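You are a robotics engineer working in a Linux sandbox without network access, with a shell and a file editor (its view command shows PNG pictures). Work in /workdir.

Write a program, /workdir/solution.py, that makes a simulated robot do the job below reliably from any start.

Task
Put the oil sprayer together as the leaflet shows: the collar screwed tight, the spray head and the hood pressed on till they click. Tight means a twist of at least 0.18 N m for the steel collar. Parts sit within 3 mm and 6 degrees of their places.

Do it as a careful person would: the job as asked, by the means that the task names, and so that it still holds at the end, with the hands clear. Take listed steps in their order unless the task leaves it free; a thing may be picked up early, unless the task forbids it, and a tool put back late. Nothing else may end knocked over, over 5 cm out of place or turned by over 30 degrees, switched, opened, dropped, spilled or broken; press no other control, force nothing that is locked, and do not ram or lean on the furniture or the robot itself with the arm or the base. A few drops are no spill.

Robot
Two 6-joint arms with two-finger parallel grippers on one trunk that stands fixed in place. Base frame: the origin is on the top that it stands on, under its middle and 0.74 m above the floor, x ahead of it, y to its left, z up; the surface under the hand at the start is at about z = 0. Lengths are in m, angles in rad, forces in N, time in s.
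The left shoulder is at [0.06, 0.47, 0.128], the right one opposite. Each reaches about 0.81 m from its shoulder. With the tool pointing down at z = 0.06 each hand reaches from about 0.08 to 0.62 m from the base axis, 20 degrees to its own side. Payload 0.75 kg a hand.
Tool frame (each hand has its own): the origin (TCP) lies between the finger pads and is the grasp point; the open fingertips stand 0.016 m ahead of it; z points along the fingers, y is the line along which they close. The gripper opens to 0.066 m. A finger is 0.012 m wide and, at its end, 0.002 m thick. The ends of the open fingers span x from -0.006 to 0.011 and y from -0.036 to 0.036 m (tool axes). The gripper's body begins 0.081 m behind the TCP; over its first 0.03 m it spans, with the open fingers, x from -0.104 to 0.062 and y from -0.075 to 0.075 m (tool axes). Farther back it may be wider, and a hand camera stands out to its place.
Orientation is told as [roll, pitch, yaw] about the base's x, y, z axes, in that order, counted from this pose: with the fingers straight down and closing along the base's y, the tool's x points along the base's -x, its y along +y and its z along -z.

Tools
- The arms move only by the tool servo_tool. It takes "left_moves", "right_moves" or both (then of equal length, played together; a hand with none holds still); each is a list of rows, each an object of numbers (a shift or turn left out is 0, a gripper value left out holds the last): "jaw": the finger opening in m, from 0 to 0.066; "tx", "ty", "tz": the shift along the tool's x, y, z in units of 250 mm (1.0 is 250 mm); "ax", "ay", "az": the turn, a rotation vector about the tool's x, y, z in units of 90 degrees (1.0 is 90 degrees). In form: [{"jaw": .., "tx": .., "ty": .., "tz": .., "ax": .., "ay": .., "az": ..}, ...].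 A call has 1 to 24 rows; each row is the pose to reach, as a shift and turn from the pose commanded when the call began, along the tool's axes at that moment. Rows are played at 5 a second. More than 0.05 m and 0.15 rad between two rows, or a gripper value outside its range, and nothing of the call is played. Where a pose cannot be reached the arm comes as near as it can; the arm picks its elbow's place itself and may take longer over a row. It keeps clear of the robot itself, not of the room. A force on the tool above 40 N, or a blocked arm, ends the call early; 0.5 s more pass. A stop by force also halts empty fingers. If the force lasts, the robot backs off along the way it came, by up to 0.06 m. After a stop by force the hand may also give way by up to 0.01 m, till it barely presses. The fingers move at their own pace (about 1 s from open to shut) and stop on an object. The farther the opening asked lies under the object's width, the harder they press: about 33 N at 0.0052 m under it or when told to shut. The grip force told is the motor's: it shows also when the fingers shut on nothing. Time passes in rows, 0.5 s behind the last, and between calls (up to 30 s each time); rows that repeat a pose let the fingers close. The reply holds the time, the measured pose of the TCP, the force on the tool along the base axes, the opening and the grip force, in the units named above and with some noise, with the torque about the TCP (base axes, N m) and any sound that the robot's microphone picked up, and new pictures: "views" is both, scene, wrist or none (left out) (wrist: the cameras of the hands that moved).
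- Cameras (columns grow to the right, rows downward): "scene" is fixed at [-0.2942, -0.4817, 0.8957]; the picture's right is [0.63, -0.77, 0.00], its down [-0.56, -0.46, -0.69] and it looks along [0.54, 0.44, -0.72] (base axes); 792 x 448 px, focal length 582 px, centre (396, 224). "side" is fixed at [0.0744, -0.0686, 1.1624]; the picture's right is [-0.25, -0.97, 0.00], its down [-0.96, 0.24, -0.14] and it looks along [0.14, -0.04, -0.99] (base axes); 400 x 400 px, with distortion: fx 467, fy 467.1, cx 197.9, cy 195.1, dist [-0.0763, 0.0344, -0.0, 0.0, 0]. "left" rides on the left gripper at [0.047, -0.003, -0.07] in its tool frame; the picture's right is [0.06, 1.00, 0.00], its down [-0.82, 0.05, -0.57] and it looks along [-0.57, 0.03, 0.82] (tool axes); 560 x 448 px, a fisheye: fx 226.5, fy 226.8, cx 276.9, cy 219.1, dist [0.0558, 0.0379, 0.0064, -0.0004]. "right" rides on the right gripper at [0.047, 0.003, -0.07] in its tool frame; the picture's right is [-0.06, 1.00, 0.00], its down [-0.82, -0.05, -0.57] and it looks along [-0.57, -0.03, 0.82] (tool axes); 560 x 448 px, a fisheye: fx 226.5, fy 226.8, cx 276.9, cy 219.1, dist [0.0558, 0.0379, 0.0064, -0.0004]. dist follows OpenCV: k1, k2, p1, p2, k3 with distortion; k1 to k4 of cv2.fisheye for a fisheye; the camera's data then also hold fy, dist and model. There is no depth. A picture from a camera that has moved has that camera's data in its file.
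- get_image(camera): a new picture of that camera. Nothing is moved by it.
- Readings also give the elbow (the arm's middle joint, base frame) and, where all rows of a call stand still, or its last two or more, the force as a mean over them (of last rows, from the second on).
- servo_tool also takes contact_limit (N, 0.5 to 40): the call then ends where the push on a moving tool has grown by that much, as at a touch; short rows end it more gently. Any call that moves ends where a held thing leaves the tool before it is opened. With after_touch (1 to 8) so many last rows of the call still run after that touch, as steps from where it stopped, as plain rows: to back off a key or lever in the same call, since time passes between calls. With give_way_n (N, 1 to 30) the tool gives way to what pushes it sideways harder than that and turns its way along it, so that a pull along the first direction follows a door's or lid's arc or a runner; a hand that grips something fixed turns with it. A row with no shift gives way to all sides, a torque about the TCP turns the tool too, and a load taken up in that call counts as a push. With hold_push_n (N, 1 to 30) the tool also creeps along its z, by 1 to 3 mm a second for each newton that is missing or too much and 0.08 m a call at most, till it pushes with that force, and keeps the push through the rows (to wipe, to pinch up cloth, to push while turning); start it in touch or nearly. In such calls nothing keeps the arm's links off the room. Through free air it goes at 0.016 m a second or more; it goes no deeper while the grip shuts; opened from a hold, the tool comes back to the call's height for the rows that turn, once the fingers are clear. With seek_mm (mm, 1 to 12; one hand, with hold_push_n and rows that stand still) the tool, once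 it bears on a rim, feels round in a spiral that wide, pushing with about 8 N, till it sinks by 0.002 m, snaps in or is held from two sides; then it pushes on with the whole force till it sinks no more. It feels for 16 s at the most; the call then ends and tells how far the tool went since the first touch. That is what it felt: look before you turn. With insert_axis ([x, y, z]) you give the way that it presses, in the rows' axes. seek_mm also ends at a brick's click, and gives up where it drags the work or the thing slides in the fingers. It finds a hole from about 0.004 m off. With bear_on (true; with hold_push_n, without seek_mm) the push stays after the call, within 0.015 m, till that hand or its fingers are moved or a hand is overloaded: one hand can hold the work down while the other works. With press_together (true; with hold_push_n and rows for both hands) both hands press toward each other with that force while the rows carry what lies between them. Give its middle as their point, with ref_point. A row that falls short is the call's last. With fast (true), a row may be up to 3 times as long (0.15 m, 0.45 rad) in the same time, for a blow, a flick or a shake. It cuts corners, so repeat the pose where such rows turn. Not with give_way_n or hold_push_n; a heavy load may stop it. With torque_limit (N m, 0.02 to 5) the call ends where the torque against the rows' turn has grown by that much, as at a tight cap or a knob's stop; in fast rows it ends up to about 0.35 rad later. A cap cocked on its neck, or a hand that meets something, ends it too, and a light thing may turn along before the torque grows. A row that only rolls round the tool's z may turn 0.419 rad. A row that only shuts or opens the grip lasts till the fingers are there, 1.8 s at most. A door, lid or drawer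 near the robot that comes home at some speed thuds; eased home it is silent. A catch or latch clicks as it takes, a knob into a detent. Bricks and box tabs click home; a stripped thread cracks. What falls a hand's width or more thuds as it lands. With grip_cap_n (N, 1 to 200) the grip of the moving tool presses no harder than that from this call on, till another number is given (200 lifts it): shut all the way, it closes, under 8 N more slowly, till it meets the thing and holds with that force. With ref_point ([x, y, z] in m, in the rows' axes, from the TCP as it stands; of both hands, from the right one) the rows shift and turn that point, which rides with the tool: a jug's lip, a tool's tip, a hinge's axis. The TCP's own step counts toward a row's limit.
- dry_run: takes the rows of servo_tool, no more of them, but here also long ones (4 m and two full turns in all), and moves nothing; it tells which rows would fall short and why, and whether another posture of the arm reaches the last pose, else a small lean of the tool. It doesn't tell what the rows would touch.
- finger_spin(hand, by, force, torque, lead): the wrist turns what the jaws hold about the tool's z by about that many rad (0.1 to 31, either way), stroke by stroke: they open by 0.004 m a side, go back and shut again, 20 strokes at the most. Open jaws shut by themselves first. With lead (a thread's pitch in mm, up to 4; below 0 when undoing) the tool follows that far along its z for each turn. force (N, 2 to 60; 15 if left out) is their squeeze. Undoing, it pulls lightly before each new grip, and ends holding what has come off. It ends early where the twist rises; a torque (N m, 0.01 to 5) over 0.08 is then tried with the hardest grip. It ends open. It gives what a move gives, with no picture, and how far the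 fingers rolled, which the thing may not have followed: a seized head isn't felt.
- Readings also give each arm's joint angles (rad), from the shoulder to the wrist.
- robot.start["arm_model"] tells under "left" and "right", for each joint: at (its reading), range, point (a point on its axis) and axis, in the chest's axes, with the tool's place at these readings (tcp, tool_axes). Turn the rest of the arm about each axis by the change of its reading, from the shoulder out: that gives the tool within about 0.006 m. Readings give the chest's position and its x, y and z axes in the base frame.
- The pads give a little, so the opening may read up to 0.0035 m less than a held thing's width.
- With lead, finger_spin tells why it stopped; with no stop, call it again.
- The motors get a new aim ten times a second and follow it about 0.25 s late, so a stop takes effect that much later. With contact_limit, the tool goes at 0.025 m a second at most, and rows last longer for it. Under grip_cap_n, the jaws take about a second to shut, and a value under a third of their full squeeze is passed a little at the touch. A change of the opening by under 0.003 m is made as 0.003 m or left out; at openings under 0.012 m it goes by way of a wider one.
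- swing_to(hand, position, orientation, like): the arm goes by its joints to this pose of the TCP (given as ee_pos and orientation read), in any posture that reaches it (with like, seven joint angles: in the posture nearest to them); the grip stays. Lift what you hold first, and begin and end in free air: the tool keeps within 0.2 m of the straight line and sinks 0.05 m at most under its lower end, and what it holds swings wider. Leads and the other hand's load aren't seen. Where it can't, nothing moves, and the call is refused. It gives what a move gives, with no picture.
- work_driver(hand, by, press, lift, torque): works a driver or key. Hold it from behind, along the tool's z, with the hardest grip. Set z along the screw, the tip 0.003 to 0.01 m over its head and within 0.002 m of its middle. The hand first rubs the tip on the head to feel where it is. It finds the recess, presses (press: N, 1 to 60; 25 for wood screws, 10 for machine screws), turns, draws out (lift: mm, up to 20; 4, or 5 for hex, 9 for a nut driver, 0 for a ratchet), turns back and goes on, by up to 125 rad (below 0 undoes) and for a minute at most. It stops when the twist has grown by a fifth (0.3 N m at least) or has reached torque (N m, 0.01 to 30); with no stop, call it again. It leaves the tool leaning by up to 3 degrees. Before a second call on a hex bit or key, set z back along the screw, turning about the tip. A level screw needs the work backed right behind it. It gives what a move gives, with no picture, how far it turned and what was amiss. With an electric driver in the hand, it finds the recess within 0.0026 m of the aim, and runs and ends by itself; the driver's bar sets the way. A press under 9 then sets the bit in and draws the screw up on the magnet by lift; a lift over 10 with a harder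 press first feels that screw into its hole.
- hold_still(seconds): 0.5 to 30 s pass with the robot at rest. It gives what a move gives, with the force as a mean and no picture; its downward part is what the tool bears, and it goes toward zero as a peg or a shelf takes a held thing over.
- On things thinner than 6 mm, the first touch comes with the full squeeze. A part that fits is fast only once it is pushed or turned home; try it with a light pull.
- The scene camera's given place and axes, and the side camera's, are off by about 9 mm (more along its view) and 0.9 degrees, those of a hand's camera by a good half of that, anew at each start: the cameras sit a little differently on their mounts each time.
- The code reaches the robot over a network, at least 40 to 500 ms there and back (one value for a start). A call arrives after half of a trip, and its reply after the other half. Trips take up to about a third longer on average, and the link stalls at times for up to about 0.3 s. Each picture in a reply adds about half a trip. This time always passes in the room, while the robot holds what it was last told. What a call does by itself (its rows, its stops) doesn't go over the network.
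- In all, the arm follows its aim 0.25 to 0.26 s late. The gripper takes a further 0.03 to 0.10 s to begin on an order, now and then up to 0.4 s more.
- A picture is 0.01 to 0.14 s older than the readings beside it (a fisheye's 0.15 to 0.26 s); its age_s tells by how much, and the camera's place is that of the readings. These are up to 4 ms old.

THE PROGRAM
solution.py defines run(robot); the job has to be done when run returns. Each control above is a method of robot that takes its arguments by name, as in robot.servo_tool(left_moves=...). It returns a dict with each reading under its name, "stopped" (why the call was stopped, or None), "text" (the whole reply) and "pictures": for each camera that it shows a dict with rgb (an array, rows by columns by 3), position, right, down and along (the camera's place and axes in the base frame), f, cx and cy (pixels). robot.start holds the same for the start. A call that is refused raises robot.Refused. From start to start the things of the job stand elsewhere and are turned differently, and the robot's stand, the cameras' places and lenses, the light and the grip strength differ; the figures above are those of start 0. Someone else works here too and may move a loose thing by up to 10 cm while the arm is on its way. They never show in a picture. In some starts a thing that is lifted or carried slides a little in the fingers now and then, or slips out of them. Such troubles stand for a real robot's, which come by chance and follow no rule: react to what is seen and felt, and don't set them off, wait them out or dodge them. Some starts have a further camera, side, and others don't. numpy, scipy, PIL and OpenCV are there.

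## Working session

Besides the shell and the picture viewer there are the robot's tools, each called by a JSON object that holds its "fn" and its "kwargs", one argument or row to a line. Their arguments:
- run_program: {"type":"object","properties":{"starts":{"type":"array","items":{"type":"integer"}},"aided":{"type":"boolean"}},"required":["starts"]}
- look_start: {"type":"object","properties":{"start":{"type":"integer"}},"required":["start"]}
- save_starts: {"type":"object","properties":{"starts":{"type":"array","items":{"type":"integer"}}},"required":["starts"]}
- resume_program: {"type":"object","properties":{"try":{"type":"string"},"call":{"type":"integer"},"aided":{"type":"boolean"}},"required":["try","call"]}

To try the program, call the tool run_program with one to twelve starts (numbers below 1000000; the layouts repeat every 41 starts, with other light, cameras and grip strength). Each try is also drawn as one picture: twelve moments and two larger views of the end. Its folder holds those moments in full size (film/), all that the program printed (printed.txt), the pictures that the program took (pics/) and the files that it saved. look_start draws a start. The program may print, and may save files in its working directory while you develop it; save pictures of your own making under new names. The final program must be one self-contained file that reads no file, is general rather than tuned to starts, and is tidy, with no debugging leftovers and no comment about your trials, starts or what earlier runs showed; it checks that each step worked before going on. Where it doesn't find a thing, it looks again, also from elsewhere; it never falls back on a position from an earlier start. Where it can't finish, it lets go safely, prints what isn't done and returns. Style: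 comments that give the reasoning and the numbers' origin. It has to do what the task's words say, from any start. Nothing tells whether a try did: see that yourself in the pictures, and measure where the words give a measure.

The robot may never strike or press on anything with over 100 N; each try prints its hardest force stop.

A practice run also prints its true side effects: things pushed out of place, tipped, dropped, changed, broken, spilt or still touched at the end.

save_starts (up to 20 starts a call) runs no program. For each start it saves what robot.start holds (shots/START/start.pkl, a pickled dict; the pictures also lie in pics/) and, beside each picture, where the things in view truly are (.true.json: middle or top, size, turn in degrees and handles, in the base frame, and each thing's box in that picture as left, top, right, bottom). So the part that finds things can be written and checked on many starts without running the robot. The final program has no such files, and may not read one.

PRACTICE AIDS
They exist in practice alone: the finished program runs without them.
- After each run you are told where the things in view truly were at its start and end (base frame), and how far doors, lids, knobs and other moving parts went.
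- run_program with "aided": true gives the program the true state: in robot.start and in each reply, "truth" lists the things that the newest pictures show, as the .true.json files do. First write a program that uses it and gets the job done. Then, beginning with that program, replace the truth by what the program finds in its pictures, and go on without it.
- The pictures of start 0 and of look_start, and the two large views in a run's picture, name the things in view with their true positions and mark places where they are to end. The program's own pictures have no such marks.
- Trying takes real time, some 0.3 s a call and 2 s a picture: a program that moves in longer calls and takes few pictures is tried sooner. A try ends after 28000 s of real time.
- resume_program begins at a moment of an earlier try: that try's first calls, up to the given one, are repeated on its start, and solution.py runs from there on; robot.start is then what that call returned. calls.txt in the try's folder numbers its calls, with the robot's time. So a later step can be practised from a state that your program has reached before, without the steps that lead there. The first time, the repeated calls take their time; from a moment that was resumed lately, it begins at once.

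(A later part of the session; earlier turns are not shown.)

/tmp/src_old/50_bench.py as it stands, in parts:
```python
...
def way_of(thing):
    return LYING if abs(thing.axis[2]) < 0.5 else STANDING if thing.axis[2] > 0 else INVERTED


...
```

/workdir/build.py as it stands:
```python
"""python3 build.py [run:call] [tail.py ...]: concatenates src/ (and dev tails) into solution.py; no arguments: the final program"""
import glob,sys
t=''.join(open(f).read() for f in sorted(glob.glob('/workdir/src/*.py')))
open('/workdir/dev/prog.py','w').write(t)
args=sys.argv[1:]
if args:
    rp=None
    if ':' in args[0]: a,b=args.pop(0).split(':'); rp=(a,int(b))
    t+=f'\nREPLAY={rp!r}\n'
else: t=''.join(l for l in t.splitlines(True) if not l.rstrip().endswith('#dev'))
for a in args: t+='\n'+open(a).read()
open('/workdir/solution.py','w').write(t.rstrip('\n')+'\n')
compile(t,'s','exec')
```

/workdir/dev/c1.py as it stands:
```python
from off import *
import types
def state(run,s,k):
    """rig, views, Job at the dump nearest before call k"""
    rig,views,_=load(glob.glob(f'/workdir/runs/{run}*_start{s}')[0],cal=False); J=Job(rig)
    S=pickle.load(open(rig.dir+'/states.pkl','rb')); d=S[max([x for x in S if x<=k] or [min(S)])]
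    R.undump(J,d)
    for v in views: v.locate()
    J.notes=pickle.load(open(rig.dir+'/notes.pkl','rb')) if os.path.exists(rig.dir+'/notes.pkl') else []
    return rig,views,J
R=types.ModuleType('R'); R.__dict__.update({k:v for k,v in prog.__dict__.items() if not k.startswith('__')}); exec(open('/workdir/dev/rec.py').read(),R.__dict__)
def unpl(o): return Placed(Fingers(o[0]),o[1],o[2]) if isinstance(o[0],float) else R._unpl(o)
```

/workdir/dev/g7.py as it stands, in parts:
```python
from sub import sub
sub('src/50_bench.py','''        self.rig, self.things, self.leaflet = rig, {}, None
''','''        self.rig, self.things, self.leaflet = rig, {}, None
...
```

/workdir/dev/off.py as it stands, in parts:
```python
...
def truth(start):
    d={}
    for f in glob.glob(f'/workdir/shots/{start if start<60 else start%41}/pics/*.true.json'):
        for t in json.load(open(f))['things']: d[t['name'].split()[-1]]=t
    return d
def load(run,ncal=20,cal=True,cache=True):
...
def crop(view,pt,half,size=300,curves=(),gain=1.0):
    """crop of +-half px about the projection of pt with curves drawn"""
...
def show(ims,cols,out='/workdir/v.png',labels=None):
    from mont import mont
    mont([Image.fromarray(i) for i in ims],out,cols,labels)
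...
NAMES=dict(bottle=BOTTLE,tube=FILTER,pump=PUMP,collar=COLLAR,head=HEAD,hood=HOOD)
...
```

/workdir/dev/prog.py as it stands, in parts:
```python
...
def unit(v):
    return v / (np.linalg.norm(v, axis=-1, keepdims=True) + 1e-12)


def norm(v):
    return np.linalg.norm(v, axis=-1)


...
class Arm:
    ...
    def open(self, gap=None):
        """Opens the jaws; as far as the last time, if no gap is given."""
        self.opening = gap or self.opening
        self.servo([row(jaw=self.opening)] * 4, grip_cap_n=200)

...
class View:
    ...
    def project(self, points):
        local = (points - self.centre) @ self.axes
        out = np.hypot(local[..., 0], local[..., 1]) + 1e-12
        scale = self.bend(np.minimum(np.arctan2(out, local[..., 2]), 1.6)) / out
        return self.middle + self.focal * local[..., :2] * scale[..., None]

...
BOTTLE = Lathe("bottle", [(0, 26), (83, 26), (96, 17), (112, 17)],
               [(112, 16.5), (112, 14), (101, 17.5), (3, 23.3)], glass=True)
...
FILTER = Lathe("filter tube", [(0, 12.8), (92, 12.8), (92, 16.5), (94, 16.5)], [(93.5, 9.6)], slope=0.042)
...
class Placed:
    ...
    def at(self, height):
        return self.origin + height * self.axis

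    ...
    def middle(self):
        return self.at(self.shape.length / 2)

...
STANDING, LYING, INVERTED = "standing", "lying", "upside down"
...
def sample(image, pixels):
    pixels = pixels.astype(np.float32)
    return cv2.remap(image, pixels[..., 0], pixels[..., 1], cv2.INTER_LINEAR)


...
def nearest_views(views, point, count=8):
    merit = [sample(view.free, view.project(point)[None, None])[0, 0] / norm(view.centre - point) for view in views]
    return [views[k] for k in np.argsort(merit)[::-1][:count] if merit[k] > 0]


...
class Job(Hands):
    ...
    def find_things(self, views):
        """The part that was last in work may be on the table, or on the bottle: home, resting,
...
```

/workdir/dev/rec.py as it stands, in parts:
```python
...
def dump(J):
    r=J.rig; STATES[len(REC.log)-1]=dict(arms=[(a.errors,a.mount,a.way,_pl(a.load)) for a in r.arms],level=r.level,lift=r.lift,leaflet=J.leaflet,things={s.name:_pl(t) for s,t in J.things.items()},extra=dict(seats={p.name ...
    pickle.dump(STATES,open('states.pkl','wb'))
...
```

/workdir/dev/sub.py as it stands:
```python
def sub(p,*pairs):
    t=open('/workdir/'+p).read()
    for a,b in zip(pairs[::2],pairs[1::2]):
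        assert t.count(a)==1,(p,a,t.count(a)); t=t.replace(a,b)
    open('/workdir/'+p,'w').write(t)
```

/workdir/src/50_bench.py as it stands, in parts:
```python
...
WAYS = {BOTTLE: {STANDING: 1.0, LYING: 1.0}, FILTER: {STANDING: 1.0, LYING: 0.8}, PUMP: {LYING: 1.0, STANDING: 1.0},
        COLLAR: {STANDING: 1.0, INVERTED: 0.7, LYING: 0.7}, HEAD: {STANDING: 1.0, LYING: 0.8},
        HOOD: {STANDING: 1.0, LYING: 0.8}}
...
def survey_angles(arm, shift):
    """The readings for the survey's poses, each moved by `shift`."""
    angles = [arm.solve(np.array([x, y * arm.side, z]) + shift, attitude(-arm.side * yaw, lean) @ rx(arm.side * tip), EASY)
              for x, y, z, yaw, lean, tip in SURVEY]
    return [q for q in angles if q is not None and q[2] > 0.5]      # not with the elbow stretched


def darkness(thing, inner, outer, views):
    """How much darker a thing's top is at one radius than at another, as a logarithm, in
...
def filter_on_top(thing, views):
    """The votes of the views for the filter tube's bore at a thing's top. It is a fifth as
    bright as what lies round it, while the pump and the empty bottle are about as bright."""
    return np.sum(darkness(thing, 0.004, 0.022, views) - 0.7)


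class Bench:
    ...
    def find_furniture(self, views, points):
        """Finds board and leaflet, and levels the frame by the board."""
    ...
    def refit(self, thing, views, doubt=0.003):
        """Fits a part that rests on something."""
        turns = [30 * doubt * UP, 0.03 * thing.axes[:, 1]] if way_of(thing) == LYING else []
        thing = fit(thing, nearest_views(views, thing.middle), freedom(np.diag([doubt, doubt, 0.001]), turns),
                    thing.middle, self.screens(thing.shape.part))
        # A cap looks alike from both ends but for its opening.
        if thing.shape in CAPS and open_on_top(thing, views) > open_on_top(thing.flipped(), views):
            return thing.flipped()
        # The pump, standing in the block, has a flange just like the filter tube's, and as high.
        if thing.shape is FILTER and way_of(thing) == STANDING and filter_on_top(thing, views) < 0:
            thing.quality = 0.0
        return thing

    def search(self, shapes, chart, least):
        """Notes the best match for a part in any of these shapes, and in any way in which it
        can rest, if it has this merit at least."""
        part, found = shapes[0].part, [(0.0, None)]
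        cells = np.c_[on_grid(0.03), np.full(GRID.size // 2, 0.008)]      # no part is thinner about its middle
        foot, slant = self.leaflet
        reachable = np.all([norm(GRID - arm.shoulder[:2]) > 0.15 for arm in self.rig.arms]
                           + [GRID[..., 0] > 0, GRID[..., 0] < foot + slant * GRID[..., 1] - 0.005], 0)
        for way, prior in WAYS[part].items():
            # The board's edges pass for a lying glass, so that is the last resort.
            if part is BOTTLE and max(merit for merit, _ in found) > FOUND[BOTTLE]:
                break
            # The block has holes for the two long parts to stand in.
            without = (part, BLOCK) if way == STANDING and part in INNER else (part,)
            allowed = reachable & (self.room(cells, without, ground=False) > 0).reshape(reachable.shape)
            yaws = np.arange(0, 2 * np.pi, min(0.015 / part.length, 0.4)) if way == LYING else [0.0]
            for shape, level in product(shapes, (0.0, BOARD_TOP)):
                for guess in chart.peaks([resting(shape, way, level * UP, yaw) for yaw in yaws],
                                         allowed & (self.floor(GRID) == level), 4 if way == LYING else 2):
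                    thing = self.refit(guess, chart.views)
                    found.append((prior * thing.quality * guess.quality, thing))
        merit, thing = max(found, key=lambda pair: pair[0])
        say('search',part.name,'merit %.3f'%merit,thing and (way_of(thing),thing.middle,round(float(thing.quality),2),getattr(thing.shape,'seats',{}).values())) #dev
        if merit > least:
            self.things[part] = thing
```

```bash
cd /workdir/dev; python3 - <<'E'
from sub import sub
sub('src/50_bench.py','q[2] > 0.5]','q[2] > 0.35]')
E
cd ..; python3 build.py dev/rec.py dev/main.py; cd dev; cat > h5.py <<'E'
from c1 import *
import gc
prog.say=lambda *a:None
ds=sorted(glob.glob('/workdir/runs/02[2-9]_start*')+glob.glob('/workdir/runs/03*_start*')+glob.glob('/workdir/runs/010_start*'),key=lambda d:int(d.split('start')[1])%41)
for d in ds[int(sys.argv[1])::2]:
    run,s=os.path.basename(d).split('_start')
    if not os.path.exists(d+'/log.pkl'): continue
    try: rig,views,pts=load(d)
    except Exception as e: print(run,s,'load',e); continue
    views=views[:20]; J=Job(rig); J.find_furniture(views,pts); C={}; T=truth(int(s)%41); orig=J.refit
    def refit(g,v,doubt=0.003):
        t=orig(g,v,doubt); C.setdefault(t.shape.part,[]).append((WAYS[t.shape.part].get(way_of(g),1)*t.quality*g.quality,t)); return t
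    J.refit=refit; o=[]
    try: J.find_things(views)
    except Trouble as e: o.append(str(e))
    for n,p in NAMES.items():
        c=sorted(C[p],key=lambda c:-c[0]); b=c[0]; r=[x for x in c if norm(x[1].middle-b[1].middle)>0.02 or x[1].axis@b[1].axis<0.7]
        err=norm(b[1].middle[:2]-np.array(T[n]['centre'][:2])); tw=LYING if 45<T[n]['tilt']<135 else STANDING if T[n]['tilt']<=45 else INVERTED
        o.append('%s %.2f/%.2f%s%s'%(n[:2],b[0],r[0][0] if r else 0,'!' if r and r[0][0]>0.65*b[0] else ' ','WRONG' if err>0.02 or tw!=way_of(b[1]) else ''))
    print('%2d'%(int(s)%41),run,s,*o,flush=True); del rig,views,J,C,orig; gc.collect()
E
(python3 h5.py 0 > m0.txt 2>&1 & python3 h5.py 1 > m1.txt 2>&1; wait); sort -n m0.txt m1.txt
```

```text
 0 010 0 bo 0.05/0.00  tu 0.45/0.04  pu 0.26/0.03  co 0.16/0.09  he 0.59/0.18  ho 0.55/0.06 
 0 027 123 bo 0.06/0.00  tu 0.46/0.04  pu 0.29/0.02  co 0.13/0.07  he 0.62/0.20  ho 0.56/0.06 
 1 010 1 bo 0.11/0.00  tu 0.48/0.05  pu 0.23/0.03  co 0.18/0.07  he 0.71/0.21  ho 0.49/0.08 
 1 027 124 bo 0.08/0.00  tu 0.59/0.03  pu 0.29/0.03  co 0.16/0.08  he 0.74/0.21  ho 0.51/0.08 
 2 027 125 bo 0.10/0.00  tu 0.42/0.05  pu 0.16/0.04  co 0.17/0.09  he 0.72/0.25  ho 0.49/0.06 
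 2 028 125 bo 0.09/0.00  tu 0.41/0.04  pu 0.16/0.04  co 0.16/0.10  he 0.72/0.25  ho 0.48/0.07 
 3 027 126 bo 0.05/0.00  tu 0.61/0.06  pu 0.25/0.03  co 0.18/0.09  he 0.66/0.20  ho 0.56/0.08 
 3 028 126 bo 0.06/0.00  tu 0.65/0.06  pu 0.26/0.04  co 0.18/0.09  he 0.66/0.20  ho 0.58/0.08 
 4 027 127 bo 0.05/0.00  tu 0.63/0.04  pu 0.25/0.02  co 0.13/0.06  he 0.65/0.29  ho 0.62/0.10 
 5 027 128 bo 0.06/0.01  tu 0.57/0.03  pu 0.31/0.03  co 0.16/0.08  he 0.56/0.18  ho 0.57/0.06 
 6 010 6 bo 0.05/0.00  tu 0.50/0.07  pu 0.24/0.04  co 0.19/0.10  he 0.44/0.13  ho 0.31/0.06 
 6 027 129 bo 0.09/0.01  tu 0.65/0.06  pu 0.28/0.03  co 0.15/0.08  he 0.64/0.18  ho 0.60/0.07 
 7 030 130 bo 0.05/0.00  tu 0.32/0.05  pu 0.25/0.03  co 0.17/0.08  he 0.58/0.16  ho 0.37/0.08 
 8 030 131 bo 0.05/0.01  tu 0.54/0.06  pu 0.22/0.03  co 0.20/0.10  he 0.62/0.17  ho 0.53/0.08 
 9 010 9 bo 0.03/0.00  tu 0.44/0.05  pu 0.23/0.04  co 0.19/0.09  he 0.49/0.20  ho 0.56/0.07 
 9 030 132 bo 0.04/0.01  tu 0.54/0.03  pu 0.28/0.02  co 0.14/0.08  he 0.53/0.23  ho 0.58/0.07 
10 010 10 bo 0.05/0.00  tu 0.69/0.02  pu 0.24/0.03  co 0.19/0.07  he 0.59/0.17  ho 0.51/0.05 
10 030 133 bo 0.05/0.00  tu 0.53/0.04  pu 0.23/0.04  co 0.18/0.08  he 0.51/0.19  ho 0.53/0.07 
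14 010 14 bo 0.05/0.00  tu 0.58/0.04  pu 0.30/0.03  co 0.17/0.08  he 0.53/0.20  ho 0.55/0.06 
14 030 137 bo 0.05/0.00  tu 0.64/0.04  pu 0.35/0.02  co 0.17/0.09  he 0.53/0.22  ho 0.60/0.07 
15 010 15 bo 0.04/0.00  tu 0.25/0.07  pu 0.19/0.04  co 0.14/0.11! he 0.48/0.17  ho 0.33/0.07 
15 030 138 bo 0.07/0.01  tu 0.27/0.04  pu 0.22/0.03  co 0.15/0.10! he 0.53/0.17  ho 0.50/0.07 
18 022 100 bo 0.06/0.00  tu 0.44/0.06  pu 0.26/0.04  co 0.17/0.08  he 0.64/0.16  ho 0.50/0.09 
18 029 100 bo 0.06/0.00  tu 0.47/0.06  pu 0.25/0.03  co 0.18/0.08  he 0.65/0.19  ho 0.51/0.08 
19 022 101 bo 0.08/0.01  tu 0.48/0.04  pu 0.18/0.04  co 0.19/0.08  he 0.64/0.21  ho 0.59/0.08 
20 022 102 bo 0.05/0.01  tu 0.41/0.06  pu 0.12/0.04  co 0.13/0.09! he 0.57/0.21  ho 0.50/0.07 
20 029 102 bo 0.05/0.01  tu 0.44/0.05  pu 0.13/0.04  co 0.13/0.08  he 0.55/0.21  ho 0.52/0.08 
21 022 103 bo 0.08/0.00  tu 0.42/0.05  pu 0.23/0.03  co 0.17/0.07  he 0.56/0.16  ho 0.52/0.08 
21 029 103 bo 0.08/0.00  tu 0.43/0.04  pu 0.23/0.03  co 0.17/0.06  he 0.57/0.16  ho 0.53/0.08 
22 022 104 bo 0.07/0.00  tu 0.50/0.05  pu 0.33/0.04  co 0.19/0.07  he 0.58/0.16  ho 0.61/0.06 
22 029 104 bo 0.06/0.00  tu 0.48/0.05  pu 0.32/0.04  co 0.19/0.08  he 0.60/0.16  ho 0.61/0.07 
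23 022 105 bo 0.06/0.01  tu 0.50/0.05  pu 0.25/0.03  co 0.15/0.04  he 0.63/0.27  ho 0.51/0.07 
23 029 105 bo 0.06/0.01  tu 0.49/0.05  pu 0.26/0.03  co 0.14/0.03  he 0.60/0.26  ho 0.52/0.07 
24 023 106 bo 0.06/0.00  tu 0.56/0.04  pu 0.26/0.03  co 0.14/0.05  he 0.59/0.20  ho 0.61/0.09 
25 023 107 bo 0.04/0.00  tu 0.46/0.06  pu 0.23/0.04  co 0.17/0.09  he 0.48/0.18  ho 0.58/0.08 
25 024 107 bo 0.04/0.00  tu 0.46/0.06  pu 0.23/0.04  co 0.17/0.09  he 0.48/0.18  ho 0.58/0.08 
25 025 107 bo 0.04/0.00  tu 0.46/0.06  pu 0.23/0.04  co 0.17/0.09  he 0.48/0.18  ho 0.58/0.08 
25 026 107 bo 0.04/0.01  tu 0.46/0.05  pu 0.23/0.04  co 0.17/0.09  he 0.49/0.20  ho 0.60/0.07 
26 010 26 bo 0.06/0.00  tu 0.31/0.06  pu 0.21/0.03  co 0.16/0.09  he 0.60/0.17  ho 0.54/0.08 
26 023 108 bo 0.06/0.00  tu 0.20/0.04  pu 0.24/0.03  co 0.16/0.07  he 0.57/0.16  ho 0.47/0.09 
27 010 27 the filter tube was not found bo 0.09/0.00  tu 0.06/0.05!WRONG pu 0.24/0.04  co 0.11/0.05  he 0.70/0.24  ho 0.46/0.05 
27 023 109 bo 0.10/0.00  tu 0.28/0.05  pu 0.26/0.03  co 0.18/0.09  he 0.71/0.24  ho 0.55/0.08 
28 010 28 bo 0.05/0.00  tu 0.48/0.05  pu 0.31/0.04  co 0.17/0.06  he 0.50/0.15  ho 0.56/0.07 
28 023 110 bo 0.05/0.00  tu 0.52/0.05  pu 0.24/0.04  co 0.12/0.05  he 0.52/0.16  ho 0.52/0.08 
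29 023 111 bo 0.04/0.00  tu 0.48/0.06  pu 0.30/0.04  co 0.14/0.07  he 0.52/0.18  ho 0.56/0.07 
30 023 112 the filter tube was not found bo 0.02/0.00  tu 0.06/0.05!WRONG pu 0.21/0.05  co 0.14/0.04  he 0.50/0.13  ho 0.16/0.07 
30 026 112 the filter tube was not found bo 0.03/0.00  tu 0.06/0.05!WRONG pu 0.19/0.05  co 0.15/0.04  he 0.49/0.13  ho 0.19/0.08 
31 026 113 bo 0.07/0.00  tu 0.59/0.06  pu 0.28/0.03  co 0.15/0.06  he 0.61/0.27  ho 0.58/0.08 
32 023 114 bo 0.04/0.01  tu 0.23/0.06  pu 0.18/0.04  co 0.13/0.09! he 0.50/0.16  ho 0.42/0.09 
32 026 114 bo 0.04/0.01  tu 0.22/0.06  pu 0.19/0.04  co 0.14/0.09! he 0.54/0.18  ho 0.40/0.09 
33 023 115 bo 0.05/0.00  tu 0.58/0.05  pu 0.31/0.04  co 0.14/0.04  he 0.45/0.13  ho 0.51/0.05 
34 010 34 bo 0.08/0.00  tu 0.48/0.05  pu 0.21/0.02  co 0.19/0.06  he 0.66/0.18  ho 0.55/0.07 
34 023 116 bo 0.08/0.00  tu 0.44/0.05  pu 0.19/0.03  co 0.18/0.07  he 0.64/0.19  ho 0.52/0.08 
34 028 116 bo 0.08/0.00  tu 0.45/0.05  pu 0.19/0.03  co 0.18/0.06  he 0.62/0.18  ho 0.50/0.08 
35 023 117 bo 0.08/0.00  tu 0.38/0.07  pu 0.19/0.03  co 0.14/0.05  he 0.39/0.08  ho 0.53/0.09 
36 026 118 bo 0.04/0.00  tu 0.60/0.04  pu 0.32/0.03  co 0.17/0.07  he 0.60/0.13  ho 0.53/0.06 
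37 026 119 bo 0.07/0.00  tu 0.38/0.08  pu 0.19/0.04  co 0.17/0.07  he 0.60/0.16  ho 0.53/0.07 
38 010 38 bo 0.05/0.01  tu 0.46/0.08  pu 0.27/0.04  co 0.15/0.05  he 0.53/0.16  ho 0.53/0.06 
38 026 120 bo 0.07/0.01  tu 0.45/0.06  pu 0.24/0.03  co 0.16/0.07  he 0.60/0.20  ho 0.57/0.06 
39 026 121 bo 0.07/0.00  tu 0.57/0.08  pu 0.25/0.04  co 0.12/0.06  he 0.43/0.10  ho 0.54/0.06 
39 028 121 bo 0.07/0.00  tu 0.55/0.08  pu 0.24/0.04  co 0.13/0.06  he 0.42/0.10  ho 0.52/0.05 
40 027 122 bo 0.06/0.01  tu 0.59/0.06  pu 0.29/0.04  co 0.21/0.08  he 0.71/0.21  ho 0.60/0.12 
```

```bash
cd /workdir/dev; cat > h6.py <<'E'
from c1 import *
ims=[]
def vals(thing,views):
    angle=np.linspace(0,2*np.pi,12,endpoint=False); ring=np.c_[np.cos(angle),np.sin(angle),0*angle]; c=thing.at(thing.shape.length); o=[]
    for v in views:
        px=v.project(c+np.array([0.004,0.022])[:,None,None]*ring)
        if unit(v.centre-c)[2]>0.35 and sample(v.free,px).min()>0: o.append(np.r_[np.median(sample(v.rgb,px).mean(-1),1),np.median(v.rgb.mean(-1)[v.free>0])])
    return np.array(o).astype(int).T
for run,s in (('026',112),('026',114),('030',130),('030',138),('030',133)):
    rig,views,J=state(run,s,48); vs=views[:20]; th=J.things[FILTER]; print(s); print(vals(th,vs))
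    if s in(112,114):
        for v in nearest_views(vs,th.middle,7): ims.append(crop(v,th.at(0.08),227*0.05/norm(v.centre-th.at(0.08)),200))
        ims.append(cv2.resize(vs[3].rgb,(200,200)))
show(ims,8)
E
python3 h6.py
```

```text
112
[[150  91 128  88  25 155 129  75  92 124  29]
 [171 145 167 151 218 196 200 147 183 184 170]
 [158 163 168 154 176 189 208 201 209 194 198]]
114
[[ 89 106  92  20 135  21  72  60]
 [211 231 242 214 193 214 233 169]
 [200 199 202 199 197 210 194 184]]
130
[[ 99  58 102  94  32  21  55  91  24]
 [188 197 178 177 160 149 168 182 144]
 [201 198 191 191 184 180 193 195 165]]
138
[[ 93  60  93  75  24  11   9   3  40]
 [133 140 120 115  87  97 102 119  78]
 [141 145 152 131 135 128 139 140 132]]
133
[[180 205 241 171 236 191 242 181 171]
 [165 143 180 174 166 180 155 177 171]
 [150 143 154 133 152 128 127 154 156]]
```

View /workdir/v.png

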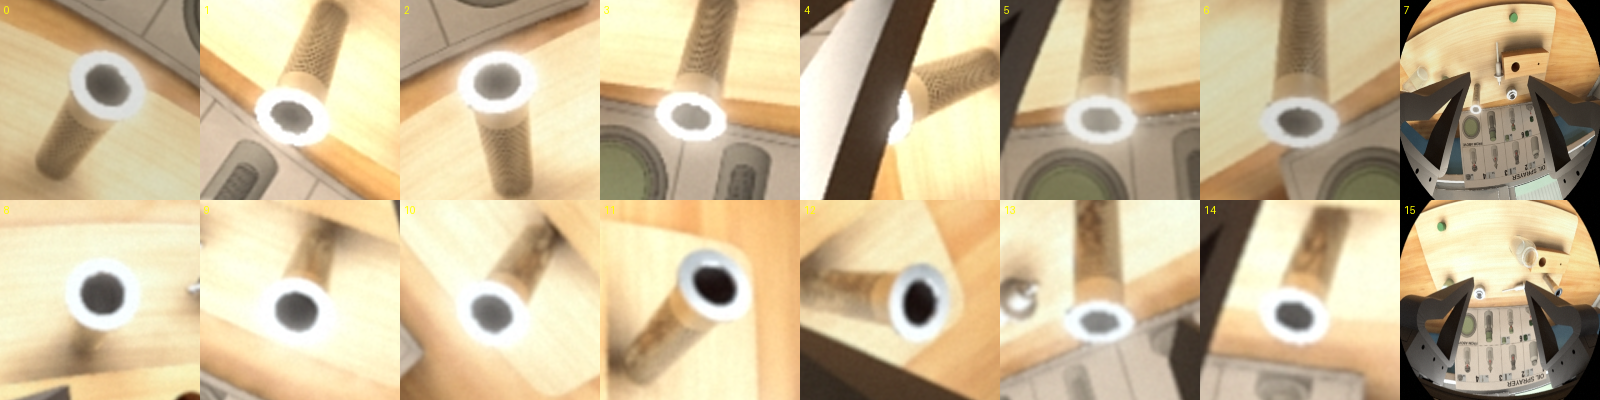

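```bash
cd /workdir/dev; cat > h7.py <<'E'
from c1 import *
import gc
prog.say=lambda *a:None
RAD=np.array([0.004,0.006,0.0125,0.014,0.022])
def vals(c,views):
    angle=np.linspace(0,2*np.pi,12,endpoint=False); ring=np.c_[np.cos(angle),np.sin(angle),0*angle]; o=[]
    for v in views:
        px=v.project(c+RAD[:,None,None]*ring)
        if unit(v.centre-c)[2]>0.35 and sample(v.free,px).min()>0: o.append(np.r_[np.median(sample(v.rgb,px).mean(-1),1),unit(v.centre-c)[2],norm(v.centre-c)])
    return np.array(o).reshape(-1,7)
res=[]
for d in sorted(glob.glob('/workdir/runs/02[2-9]_start*')+glob.glob('/workdir/runs/03*_start*'))[int(sys.argv[1])::2]:
    run,s=os.path.basename(d).split('_start')
    if not os.path.exists(d+'/log.pkl') or run in('024','025'): continue
    rig,views,J=state(run,s,0); S=pickle.load(open(d+'/states.pkl','rb')); nm=run+'_'+s
    if FILTER not in J.things: continue
    res.append((nm,'pump as filter' if s=='133' else 'filter',vals(J.things[FILTER].at(0.094),views[:20]))); res.append((nm,'empty',vals(J.things[BOTTLE].at(0.112),views[:20])))
    ks=sorted(S)
    for k,k2 in zip(ks,ks[1:]):
        st=S[k]['extra']['seats']; n=len(st)
        if n in(1,2) and s!='133' and 'bottle' in S[k]['things']:
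            grip=[x for x in range(k,k2+1) if rig.log[x][1].get('grip_cap_n') and [r for kk,m in rig.log[x][1].items() if 'moves' in kk for r in m][0].get('jaw')==0]
            vs=[v for v in views if k-1<=v.k<=min(grip+[k2])]
            x=vals(unpl(S[k]['things']['bottle']).at(0.112),vs)
            if len(x): res.append((nm,['filter in','pump in'][n-1],x))
    del rig,views,J; gc.collect()
pickle.dump(res,open('dark%s.pkl'%sys.argv[1],'wb'))
E
(python3 h7.py 0 & python3 h7.py 1; wait); cat > h8.py <<'E'
import pickle,numpy as np
np.set_printoptions(precision=2,suppress=True,linewidth=220)
res=pickle.load(open('dark0.pkl','rb'))+pickle.load(open('dark1.pkl','rb'))
M={'4/22':lambda L:L[:,4]-L[:,0],'6/22':lambda L:L[:,4]-L[:,1],'6/max':lambda L:np.maximum(L[:,2],L[:,4])-L[:,1],'4/max':lambda L:np.maximum(L[:,2],L[:,4])-L[:,0],'46/max':lambda L:np.maximum(L[:,2],L[:,4])-np.maximum(L[:,0],L[:,1])}
for n,f in M.items():
    print(n)
    for kind in ('filter','filter in','empty','pump in','pump as filter'):
        x=[f(np.log(r[2][:,:5]+10)) for r in res if r[1]==kind and len(r[2])]
        print('  %-15s'%kind,len(x),'views',np.percentile(np.concatenate(x),[0,2,10,50,90,98,100]),'means',np.percentile([v.mean() for v in x],[0,10,50,90,100]))
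E
python3 h8.py
```

```text
4/22
  filter          47 views [-0.02  0.2   0.46  1.3   2.01  2.25  2.44] means [0.6  0.85 1.21 1.73 1.88]
  filter in       28 views [0.53 1.01 1.27 1.68 2.06 2.15 2.39] means [0.89 1.23 1.65 1.78 1.83]
  empty           48 views [-0.74 -0.2  -0.07  0.06  0.16  0.28  0.4 ] means [-0.11 -0.01  0.05  0.12  0.14]
  pump in         17 views [-0.42 -0.32 -0.22 -0.06  0.05  0.4   0.49] means [-0.31 -0.24 -0.07  0.04  0.08]
  pump as filter  1 views [-0.42 -0.41 -0.36 -0.08  0.    0.01  0.01] means [-0.17 -0.17 -0.17 -0.17 -0.17]
6/22
  filter          47 views [-0.03  0.13  0.35  1.07  1.93  2.23  2.43] means [0.51 0.69 1.1  1.58 1.67]
  filter in       28 views [-0.01  0.8   1.12  1.68  2.07  2.24  2.37] means [0.94 1.27 1.68 1.77 1.81]
  empty           48 views [-0.72 -0.18 -0.08  0.06  0.15  0.27  0.37] means [-0.12 -0.01  0.05  0.11  0.16]
  pump in         17 views [-0.37 -0.32 -0.26 -0.07  0.09  0.39  0.49] means [-0.34 -0.26 -0.08  0.08  0.1 ]
  pump as filter  1 views [-0.39 -0.39 -0.39 -0.04  0.    0.01  0.01] means [-0.16 -0.16 -0.16 -0.16 -0.16]
6/max
  filter          47 views [0.01 0.39 0.63 1.33 2.06 2.35 2.6 ] means [0.73 1.01 1.35 1.66 1.73]
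  filter in       28 views [0.06 0.8  1.14 1.69 2.09 2.25 2.37] means [0.97 1.3  1.69 1.78 1.81]
  empty           48 views [-0.11 -0.06 -0.02  0.06  0.15  0.27  0.37] means [-0.    0.03  0.07  0.12  0.16]
  pump in         17 views [-0.28 -0.15 -0.09 -0.    0.22  0.39  0.49] means [-0.14 -0.02  0.01  0.16  0.34]
  pump as filter  1 views [-0.04 -0.04 -0.02  0.19  0.31  0.33  0.34] means [0.14 0.14 0.14 0.14 0.14]
4/max
  filter          47 views [0.01 0.52 0.82 1.5  2.17 2.35 2.57] means [0.83 1.19 1.43 1.77 1.92]
  filter in       28 views [0.6  1.09 1.28 1.69 2.06 2.2  2.48] means [1.2  1.26 1.65 1.81 1.88]
  empty           48 views [-0.13 -0.06 -0.03  0.07  0.17  0.29  0.4 ] means [-0.    0.03  0.06  0.13  0.15]
  pump in         17 views [-0.42 -0.14 -0.1  -0.    0.16  0.4   0.49] means [-0.1  -0.01  0.02  0.13  0.28]
  pump as filter  1 views [-0.05 -0.04 -0.02  0.18  0.28  0.33  0.34] means [0.13 0.13 0.13 0.13 0.13]
46/max
  filter          47 views [0.01 0.39 0.63 1.32 2.03 2.27 2.57] means [0.73 1.   1.31 1.65 1.71]
  filter in       28 views [0.06 0.8  1.14 1.62 1.98 2.19 2.33] means [0.97 1.23 1.57 1.7  1.77]
  empty           48 views [-0.13 -0.07 -0.03  0.06  0.15  0.27  0.37] means [-0.01  0.02  0.06  0.11  0.14]
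  pump in         17 views [-0.42 -0.15 -0.1  -0.01  0.13  0.38  0.49] means [-0.14 -0.03  0.01  0.13  0.28]
  pump as filter  1 views [-0.05 -0.05 -0.04  0.18  0.27  0.33  0.34] means [0.13 0.13 0.13 0.13 0.13]
```

```bash
cd /workdir/dev; python3 - <<'E'
from sub import sub
sub('src/50_bench.py','''        # The pump, standing in the block, has a flange just like the filter tube's, and as high.
        if thing.shape is FILTER and way_of(thing) == STANDING and filter_on_top(thing, views) < 0:
            thing.quality = 0.0
''','','''                    found.append((prior * thing.quality * guess.quality, thing))
''','''                    # The pump, standing in the block, has a flange like the filter tube's, and as high.
                    if not (part is FILTER and way == STANDING and filter_on_top(thing, chart.views) < 0):
                        found.append((prior * thing.quality * guess.quality, thing))
''','''It is a fifth as
    bright as what lies round it, while the pump and the empty bottle are about as bright."""
    return np.sum(darkness(thing, 0.004, 0.022, views) - 0.7)''','''Against what lies
    round it, its darkness is 1.5, or 0.6 when the flange glares; that of the pump and of the
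    empty bottle's mouth stays under 0.2."""
    return np.sum(darkness(thing, 0.004, 0.022, views) - 0.4)''')
E
cd ..; python3 build.py dev/rec.py dev/main.py; cd dev; cat > h9.py <<'E'
from c1 import *
prog.say=lambda *a:print(*a) if a[1][:2] in('fi','pu') else None
for d in ('026_start112','010_start27','030_start133'):
    rig,views,pts=load(d); views=views[:20]; J=Job(rig); J.find_furniture(views,pts); J.find_things(views)
E
python3 h9.py
```

```text
search filter tube merit 0.307 ('standing', array([ 0.3997, -0.0407,  0.0584]), 0.29, dict_values([]))
search pump merit 0.190 ('lying', array([0.3342, 0.0445, 0.0222]), 0.27, dict_values([]))
search filter tube merit 0.211 ('standing', array([ 0.4702, -0.0643,  0.0599]), 0.28, dict_values([]))
search pump merit 0.243 ('lying', array([ 0.3462, -0.1008,  0.0239]), 0.37, dict_values([]))
search filter tube merit 0.531 ('standing', array([ 0.2317, -0.111 ,  0.06  ]), 0.44, dict_values([]))
search pump merit 0.226 ('standing', array([0.2051, 0.2073, 0.0755]), 0.39, dict_values([]))
```

{"fn": "run_program", "kwargs": {
  "starts": [133,137,134,135,136,139,140]
}}

```text
start 133: the program ran to its end; ended at 830 s after 339 calls; force stops 0; side effects: none; picture: runs/031_start133/film.png
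truly, at the start (base frame, m): glass sprayer bottle middle [0.164, -0.158, 0.068], turned 107.0 degrees; steel filter tube middle [0.237, -0.111, 0.059], turned 103.0 degrees; white spray pump middle [0.209, 0.206, 0.076], turned -90.0 degrees; steel collar middle [0.303, 0.091, 0.027], turned -162.0 degrees; green spray head middle [0.104, -0.053, 0.022], turned 142.0 degrees; pale green hood middle [0.25, -0.229, 0.032], turned -12.0 degrees; oil sprayer leaflet middle [0.473, 0.027, 0.133], turned -90.0 degrees; small maple board middle [0.208, 0.0, 0.006], turned -90.0 degrees; drying block middle [0.208, 0.165, 0.032], turned -90.0 degrees
truly, at the end (base frame, m): glass sprayer bottle middle [0.246, 0.005, 0.068], turned 151.0 degrees; steel filter tube middle [0.247, 0.005, 0.079], turned 87.0 degrees; white spray pump middle [0.247, 0.004, 0.098], turned -93.0 degrees; steel collar middle [0.246, 0.005, 0.125], turned 86.0 degrees; green spray head middle [0.247, 0.004, 0.157], turned 143.0 degrees; pale green hood middle [0.246, 0.005, 0.152], turned 3.0 degrees; drying block middle [0.208, 0.166, 0.032], turned -90.0 degrees
Trouble: the collar is not where it was.
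The oil sprayer is put together.

start 137: the program ran to its end; ended at 846 s after 341 calls; force stops 0; side effects: none; picture: runs/031_start137/film.png
truly, at the start (base frame, m): glass sprayer bottle middle [0.164, -0.063, 0.068], turned 140.0 degrees; steel filter tube middle [0.258, 0.062, 0.059], turned -168.0 degrees; white spray pump middle [0.294, -0.051, 0.023], turned -37.0 degrees; steel collar middle [0.32, 0.019, 0.027], turned 110.0 degrees; green spray head middle [0.135, -0.334, 0.01], turned 57.0 degrees; pale green hood middle [0.312, -0.207, 0.032], turned 33.0 degrees; oil sprayer leaflet middle [0.469, 0.094, 0.133], turned -89.0 degrees
truly, at the end (base frame, m): glass sprayer bottle middle [0.174, 0.006, 0.068], turned 170.0 degrees; steel filter tube middle [0.174, 0.005, 0.079], turned 161.0 degrees; white spray pump middle [0.174, 0.006, 0.098], turned -150.0 degrees; steel collar middle [0.174, 0.006, 0.125], turned -87.0 degrees; green spray head middle [0.174, 0.006, 0.157], turned 121.0 degrees; pale green hood middle [0.174, 0.006, 0.152], turned -103.0 degrees; drying block middle [0.202, 0.146, 0.032], turned -89.0 degrees; oil sprayer leaflet middle [0.469, 0.094, 0.133], turned -89.0 degrees
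The oil sprayer is put together.

start 134: the program ran to its end; ended at 707 s after 270 calls; force stops 0; side effects: none; picture: runs/031_start134/film.png
truly, at the start (base frame, m): glass sprayer bottle middle [0.212, 0.0, 0.068], turned -90.0 degrees; steel filter tube middle [0.296, -0.047, 0.059], turned -12.0 degrees; white spray pump middle [0.32, 0.173, 0.023], turned 150.0 degrees; steel collar middle [0.323, 0.117, 0.027], turned 104.0 degrees; green spray head middle [0.133, 0.031, 0.022], turned -89.0 degrees; pale green hood middle [0.286, -0.212, 0.032], turned 77.0 degrees; drying block middle [0.251, 0.165, 0.032], turned -90.0 degrees; small maple board middle [0.252, 0.0, 0.006], turned -90.0 degrees; oil sprayer leaflet middle [0.515, 0.018, 0.133], turned -88.0 degrees
truly, at the end (base frame, m): glass sprayer bottle middle [0.215, -0.004, 0.068], turned -91.0 degrees; steel filter tube middle [0.216, -0.004, 0.079], turned -77.0 degrees; white spray pump middle [0.216, -0.004, 0.098], turned -76.0 degrees; steel collar middle [0.215, -0.004, 0.125], turned 32.0 degrees; green spray head middle [0.216, -0.004, 0.157], turned -73.0 degrees; pale green hood middle [0.215, -0.004, 0.152], turned 47.0 degrees; drying block middle [0.251, 0.165, 0.032], turned -90.0 degrees
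The oil sprayer is put together.

start 135: the program ran to its end; ended at 813 s after 335 calls; force stops 0; side effects: none; picture: runs/031_start135/film.png
truly, at the start (base frame, m): glass sprayer bottle middle [0.22, -0.157, 0.068], turned 128.0 degrees; steel filter tube middle [0.3, 0.246, 0.059], turned 140.0 degrees; white spray pump middle [0.263, 0.145, 0.023], turned -75.0 degrees; steel collar middle [0.366, -0.074, 0.027], turned -138.0 degrees; green spray head middle [0.188, 0.025, 0.022], turned -125.0 degrees; pale green hood middle [0.331, 0.11, 0.032], turned 84.0 degrees; small maple board middle [0.242, 0.065, 0.006], turned -87.0 degrees; drying block middle [0.232, 0.229, 0.032], turned -87.0 degrees; oil sprayer leaflet middle [0.517, 0.001, 0.133], turned -92.0 degrees
truly, at the end (base frame, m): glass sprayer bottle middle [0.265, 0.004, 0.068], turned 146.0 degrees; steel filter tube middle [0.265, 0.004, 0.079], turned 56.0 degrees; white spray pump middle [0.265, 0.004, 0.098], turned -31.0 degrees; steel collar middle [0.265, 0.004, 0.125], turned -106.0 degrees; green spray head middle [0.265, 0.004, 0.157], turned 70.0 degrees; pale green hood middle [0.265, 0.004, 0.152], turned 69.0 degrees; drying block middle [0.232, 0.229, 0.032], turned -87.0 degrees; small maple board middle [0.242, 0.065, 0.006], turned -87.0 degrees
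Trouble: a call was refused: row 2 steps farther than a row can; nothing moved.
The oil sprayer is put together.

start 136: the program ran to its end; ended at 1214 s after 474 calls; force stops 0; side effects: none; picture: runs/031_start136/film.png
truly, at the start (base frame, m): glass sprayer bottle middle [0.165, 0.043, 0.068], turned -90.0 degrees; steel filter tube middle [0.28, 0.163, 0.059], turned -55.0 degrees; white spray pump middle [0.301, 0.27, 0.023], turned -22.0 degrees; steel collar middle [0.268, -0.181, 0.027], turned 119.0 degrees; green spray head middle [0.125, 0.124, 0.022], turned 72.0 degrees; pale green hood middle [0.274, -0.049, 0.032], turned 43.0 degrees; drying block middle [0.204, 0.209, 0.032], turned -90.0 degrees
truly, at the end (base frame, m): glass sprayer bottle middle [0.208, 0.022, 0.068], turned -91.0 degrees; steel filter tube middle [0.209, 0.021, 0.079], turned -62.0 degrees; white spray pump middle [0.208, 0.021, 0.098], turned 23.0 degrees; steel collar middle [0.208, 0.022, 0.125], turned 36.0 degrees; green spray head middle [0.208, 0.021, 0.157], turned -20.0 degrees; pale green hood middle [0.208, 0.022, 0.152], turned 12.0 degrees; drying block middle [0.204, 0.209, 0.032], turned -90.0 degrees
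Trouble: the bottle is not where it was.
Trouble: the bottle is not where it was.
Trouble: the spray head is not seen between the fingers.
The oil sprayer is put together.

start 139: the program ran to its end; ended at 813 s after 321 calls; force stops 0; side effects: none; picture: runs/031_start139/film.png
truly, at the start (base frame, m): glass sprayer bottle middle [0.264, -0.022, 0.068], turned -51.0 degrees; steel filter tube middle [0.386, 0.113, 0.059], turned 100.0 degrees; white spray pump middle [0.34, 0.141, 0.023], turned 162.0 degrees; steel collar middle [0.381, -0.005, 0.027], turned -27.0 degrees; green spray head middle [0.165, -0.145, 0.022], turned 139.0 degrees; pale green hood middle [0.416, -0.115, 0.032], turned 16.0 degrees; drying block middle [0.285, 0.159, 0.032], turned -87.0 degrees; small maple board middle [0.293, -0.006, 0.006], turned -87.0 degrees; oil sprayer leaflet middle [0.57, -0.023, 0.133], turned -92.0 degrees
truly, at the end (base frame, m): glass sprayer bottle middle [0.267, -0.019, 0.068], turned -51.0 degrees; steel filter tube middle [0.267, -0.019, 0.079], turned 64.0 degrees; white spray pump middle [0.267, -0.02, 0.098], turned 23.0 degrees; steel collar middle [0.267, -0.019, 0.125], turned -9.0 degrees; green spray head middle [0.267, -0.02, 0.157], turned 4.0 degrees; pale green hood middle [0.267, -0.019, 0.152], turned 61.0 degrees; drying block middle [0.285, 0.159, 0.032], turned -87.0 degrees
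Trouble: the spray head is not seen on the bottle.
The oil sprayer is put together.

start 140: the program ran to its end; ended at 747 s after 293 calls; force stops 0; side effects: none; picture: runs/031_start140/film.png
truly, at the start (base frame, m): glass sprayer bottle middle [0.22, -0.149, 0.068], turned 113.0 degrees; steel filter tube middle [0.366, -0.056, 0.059], turned -174.0 degrees; white spray pump middle [0.307, -0.13, 0.023], turned 2.0 degrees; steel collar middle [0.334, 0.02, 0.027], turned 37.0 degrees; green spray head middle [0.129, -0.172, 0.022], turned 101.0 degrees; pale green hood middle [0.319, -0.281, 0.032], turned 161.0 degrees
truly, at the end (base frame, m): glass sprayer bottle middle [0.157, 0.01, 0.068], turned 96.0 degrees; steel filter tube middle [0.157, 0.01, 0.079], turned -95.0 degrees; white spray pump middle [0.157, 0.01, 0.098], turned -149.0 degrees; steel collar middle [0.157, 0.01, 0.125], turned -5.0 degrees; green spray head middle [0.157, 0.01, 0.157], turned 116.0 degrees; pale green hood middle [0.157, 0.01, 0.152], turned 132.0 degrees; small maple board middle [0.258, -0.1, 0.006], turned -90.0 degrees; drying block middle [0.258, 0.065, 0.032], turned -90.0 degrees
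The oil sprayer is put together.
```

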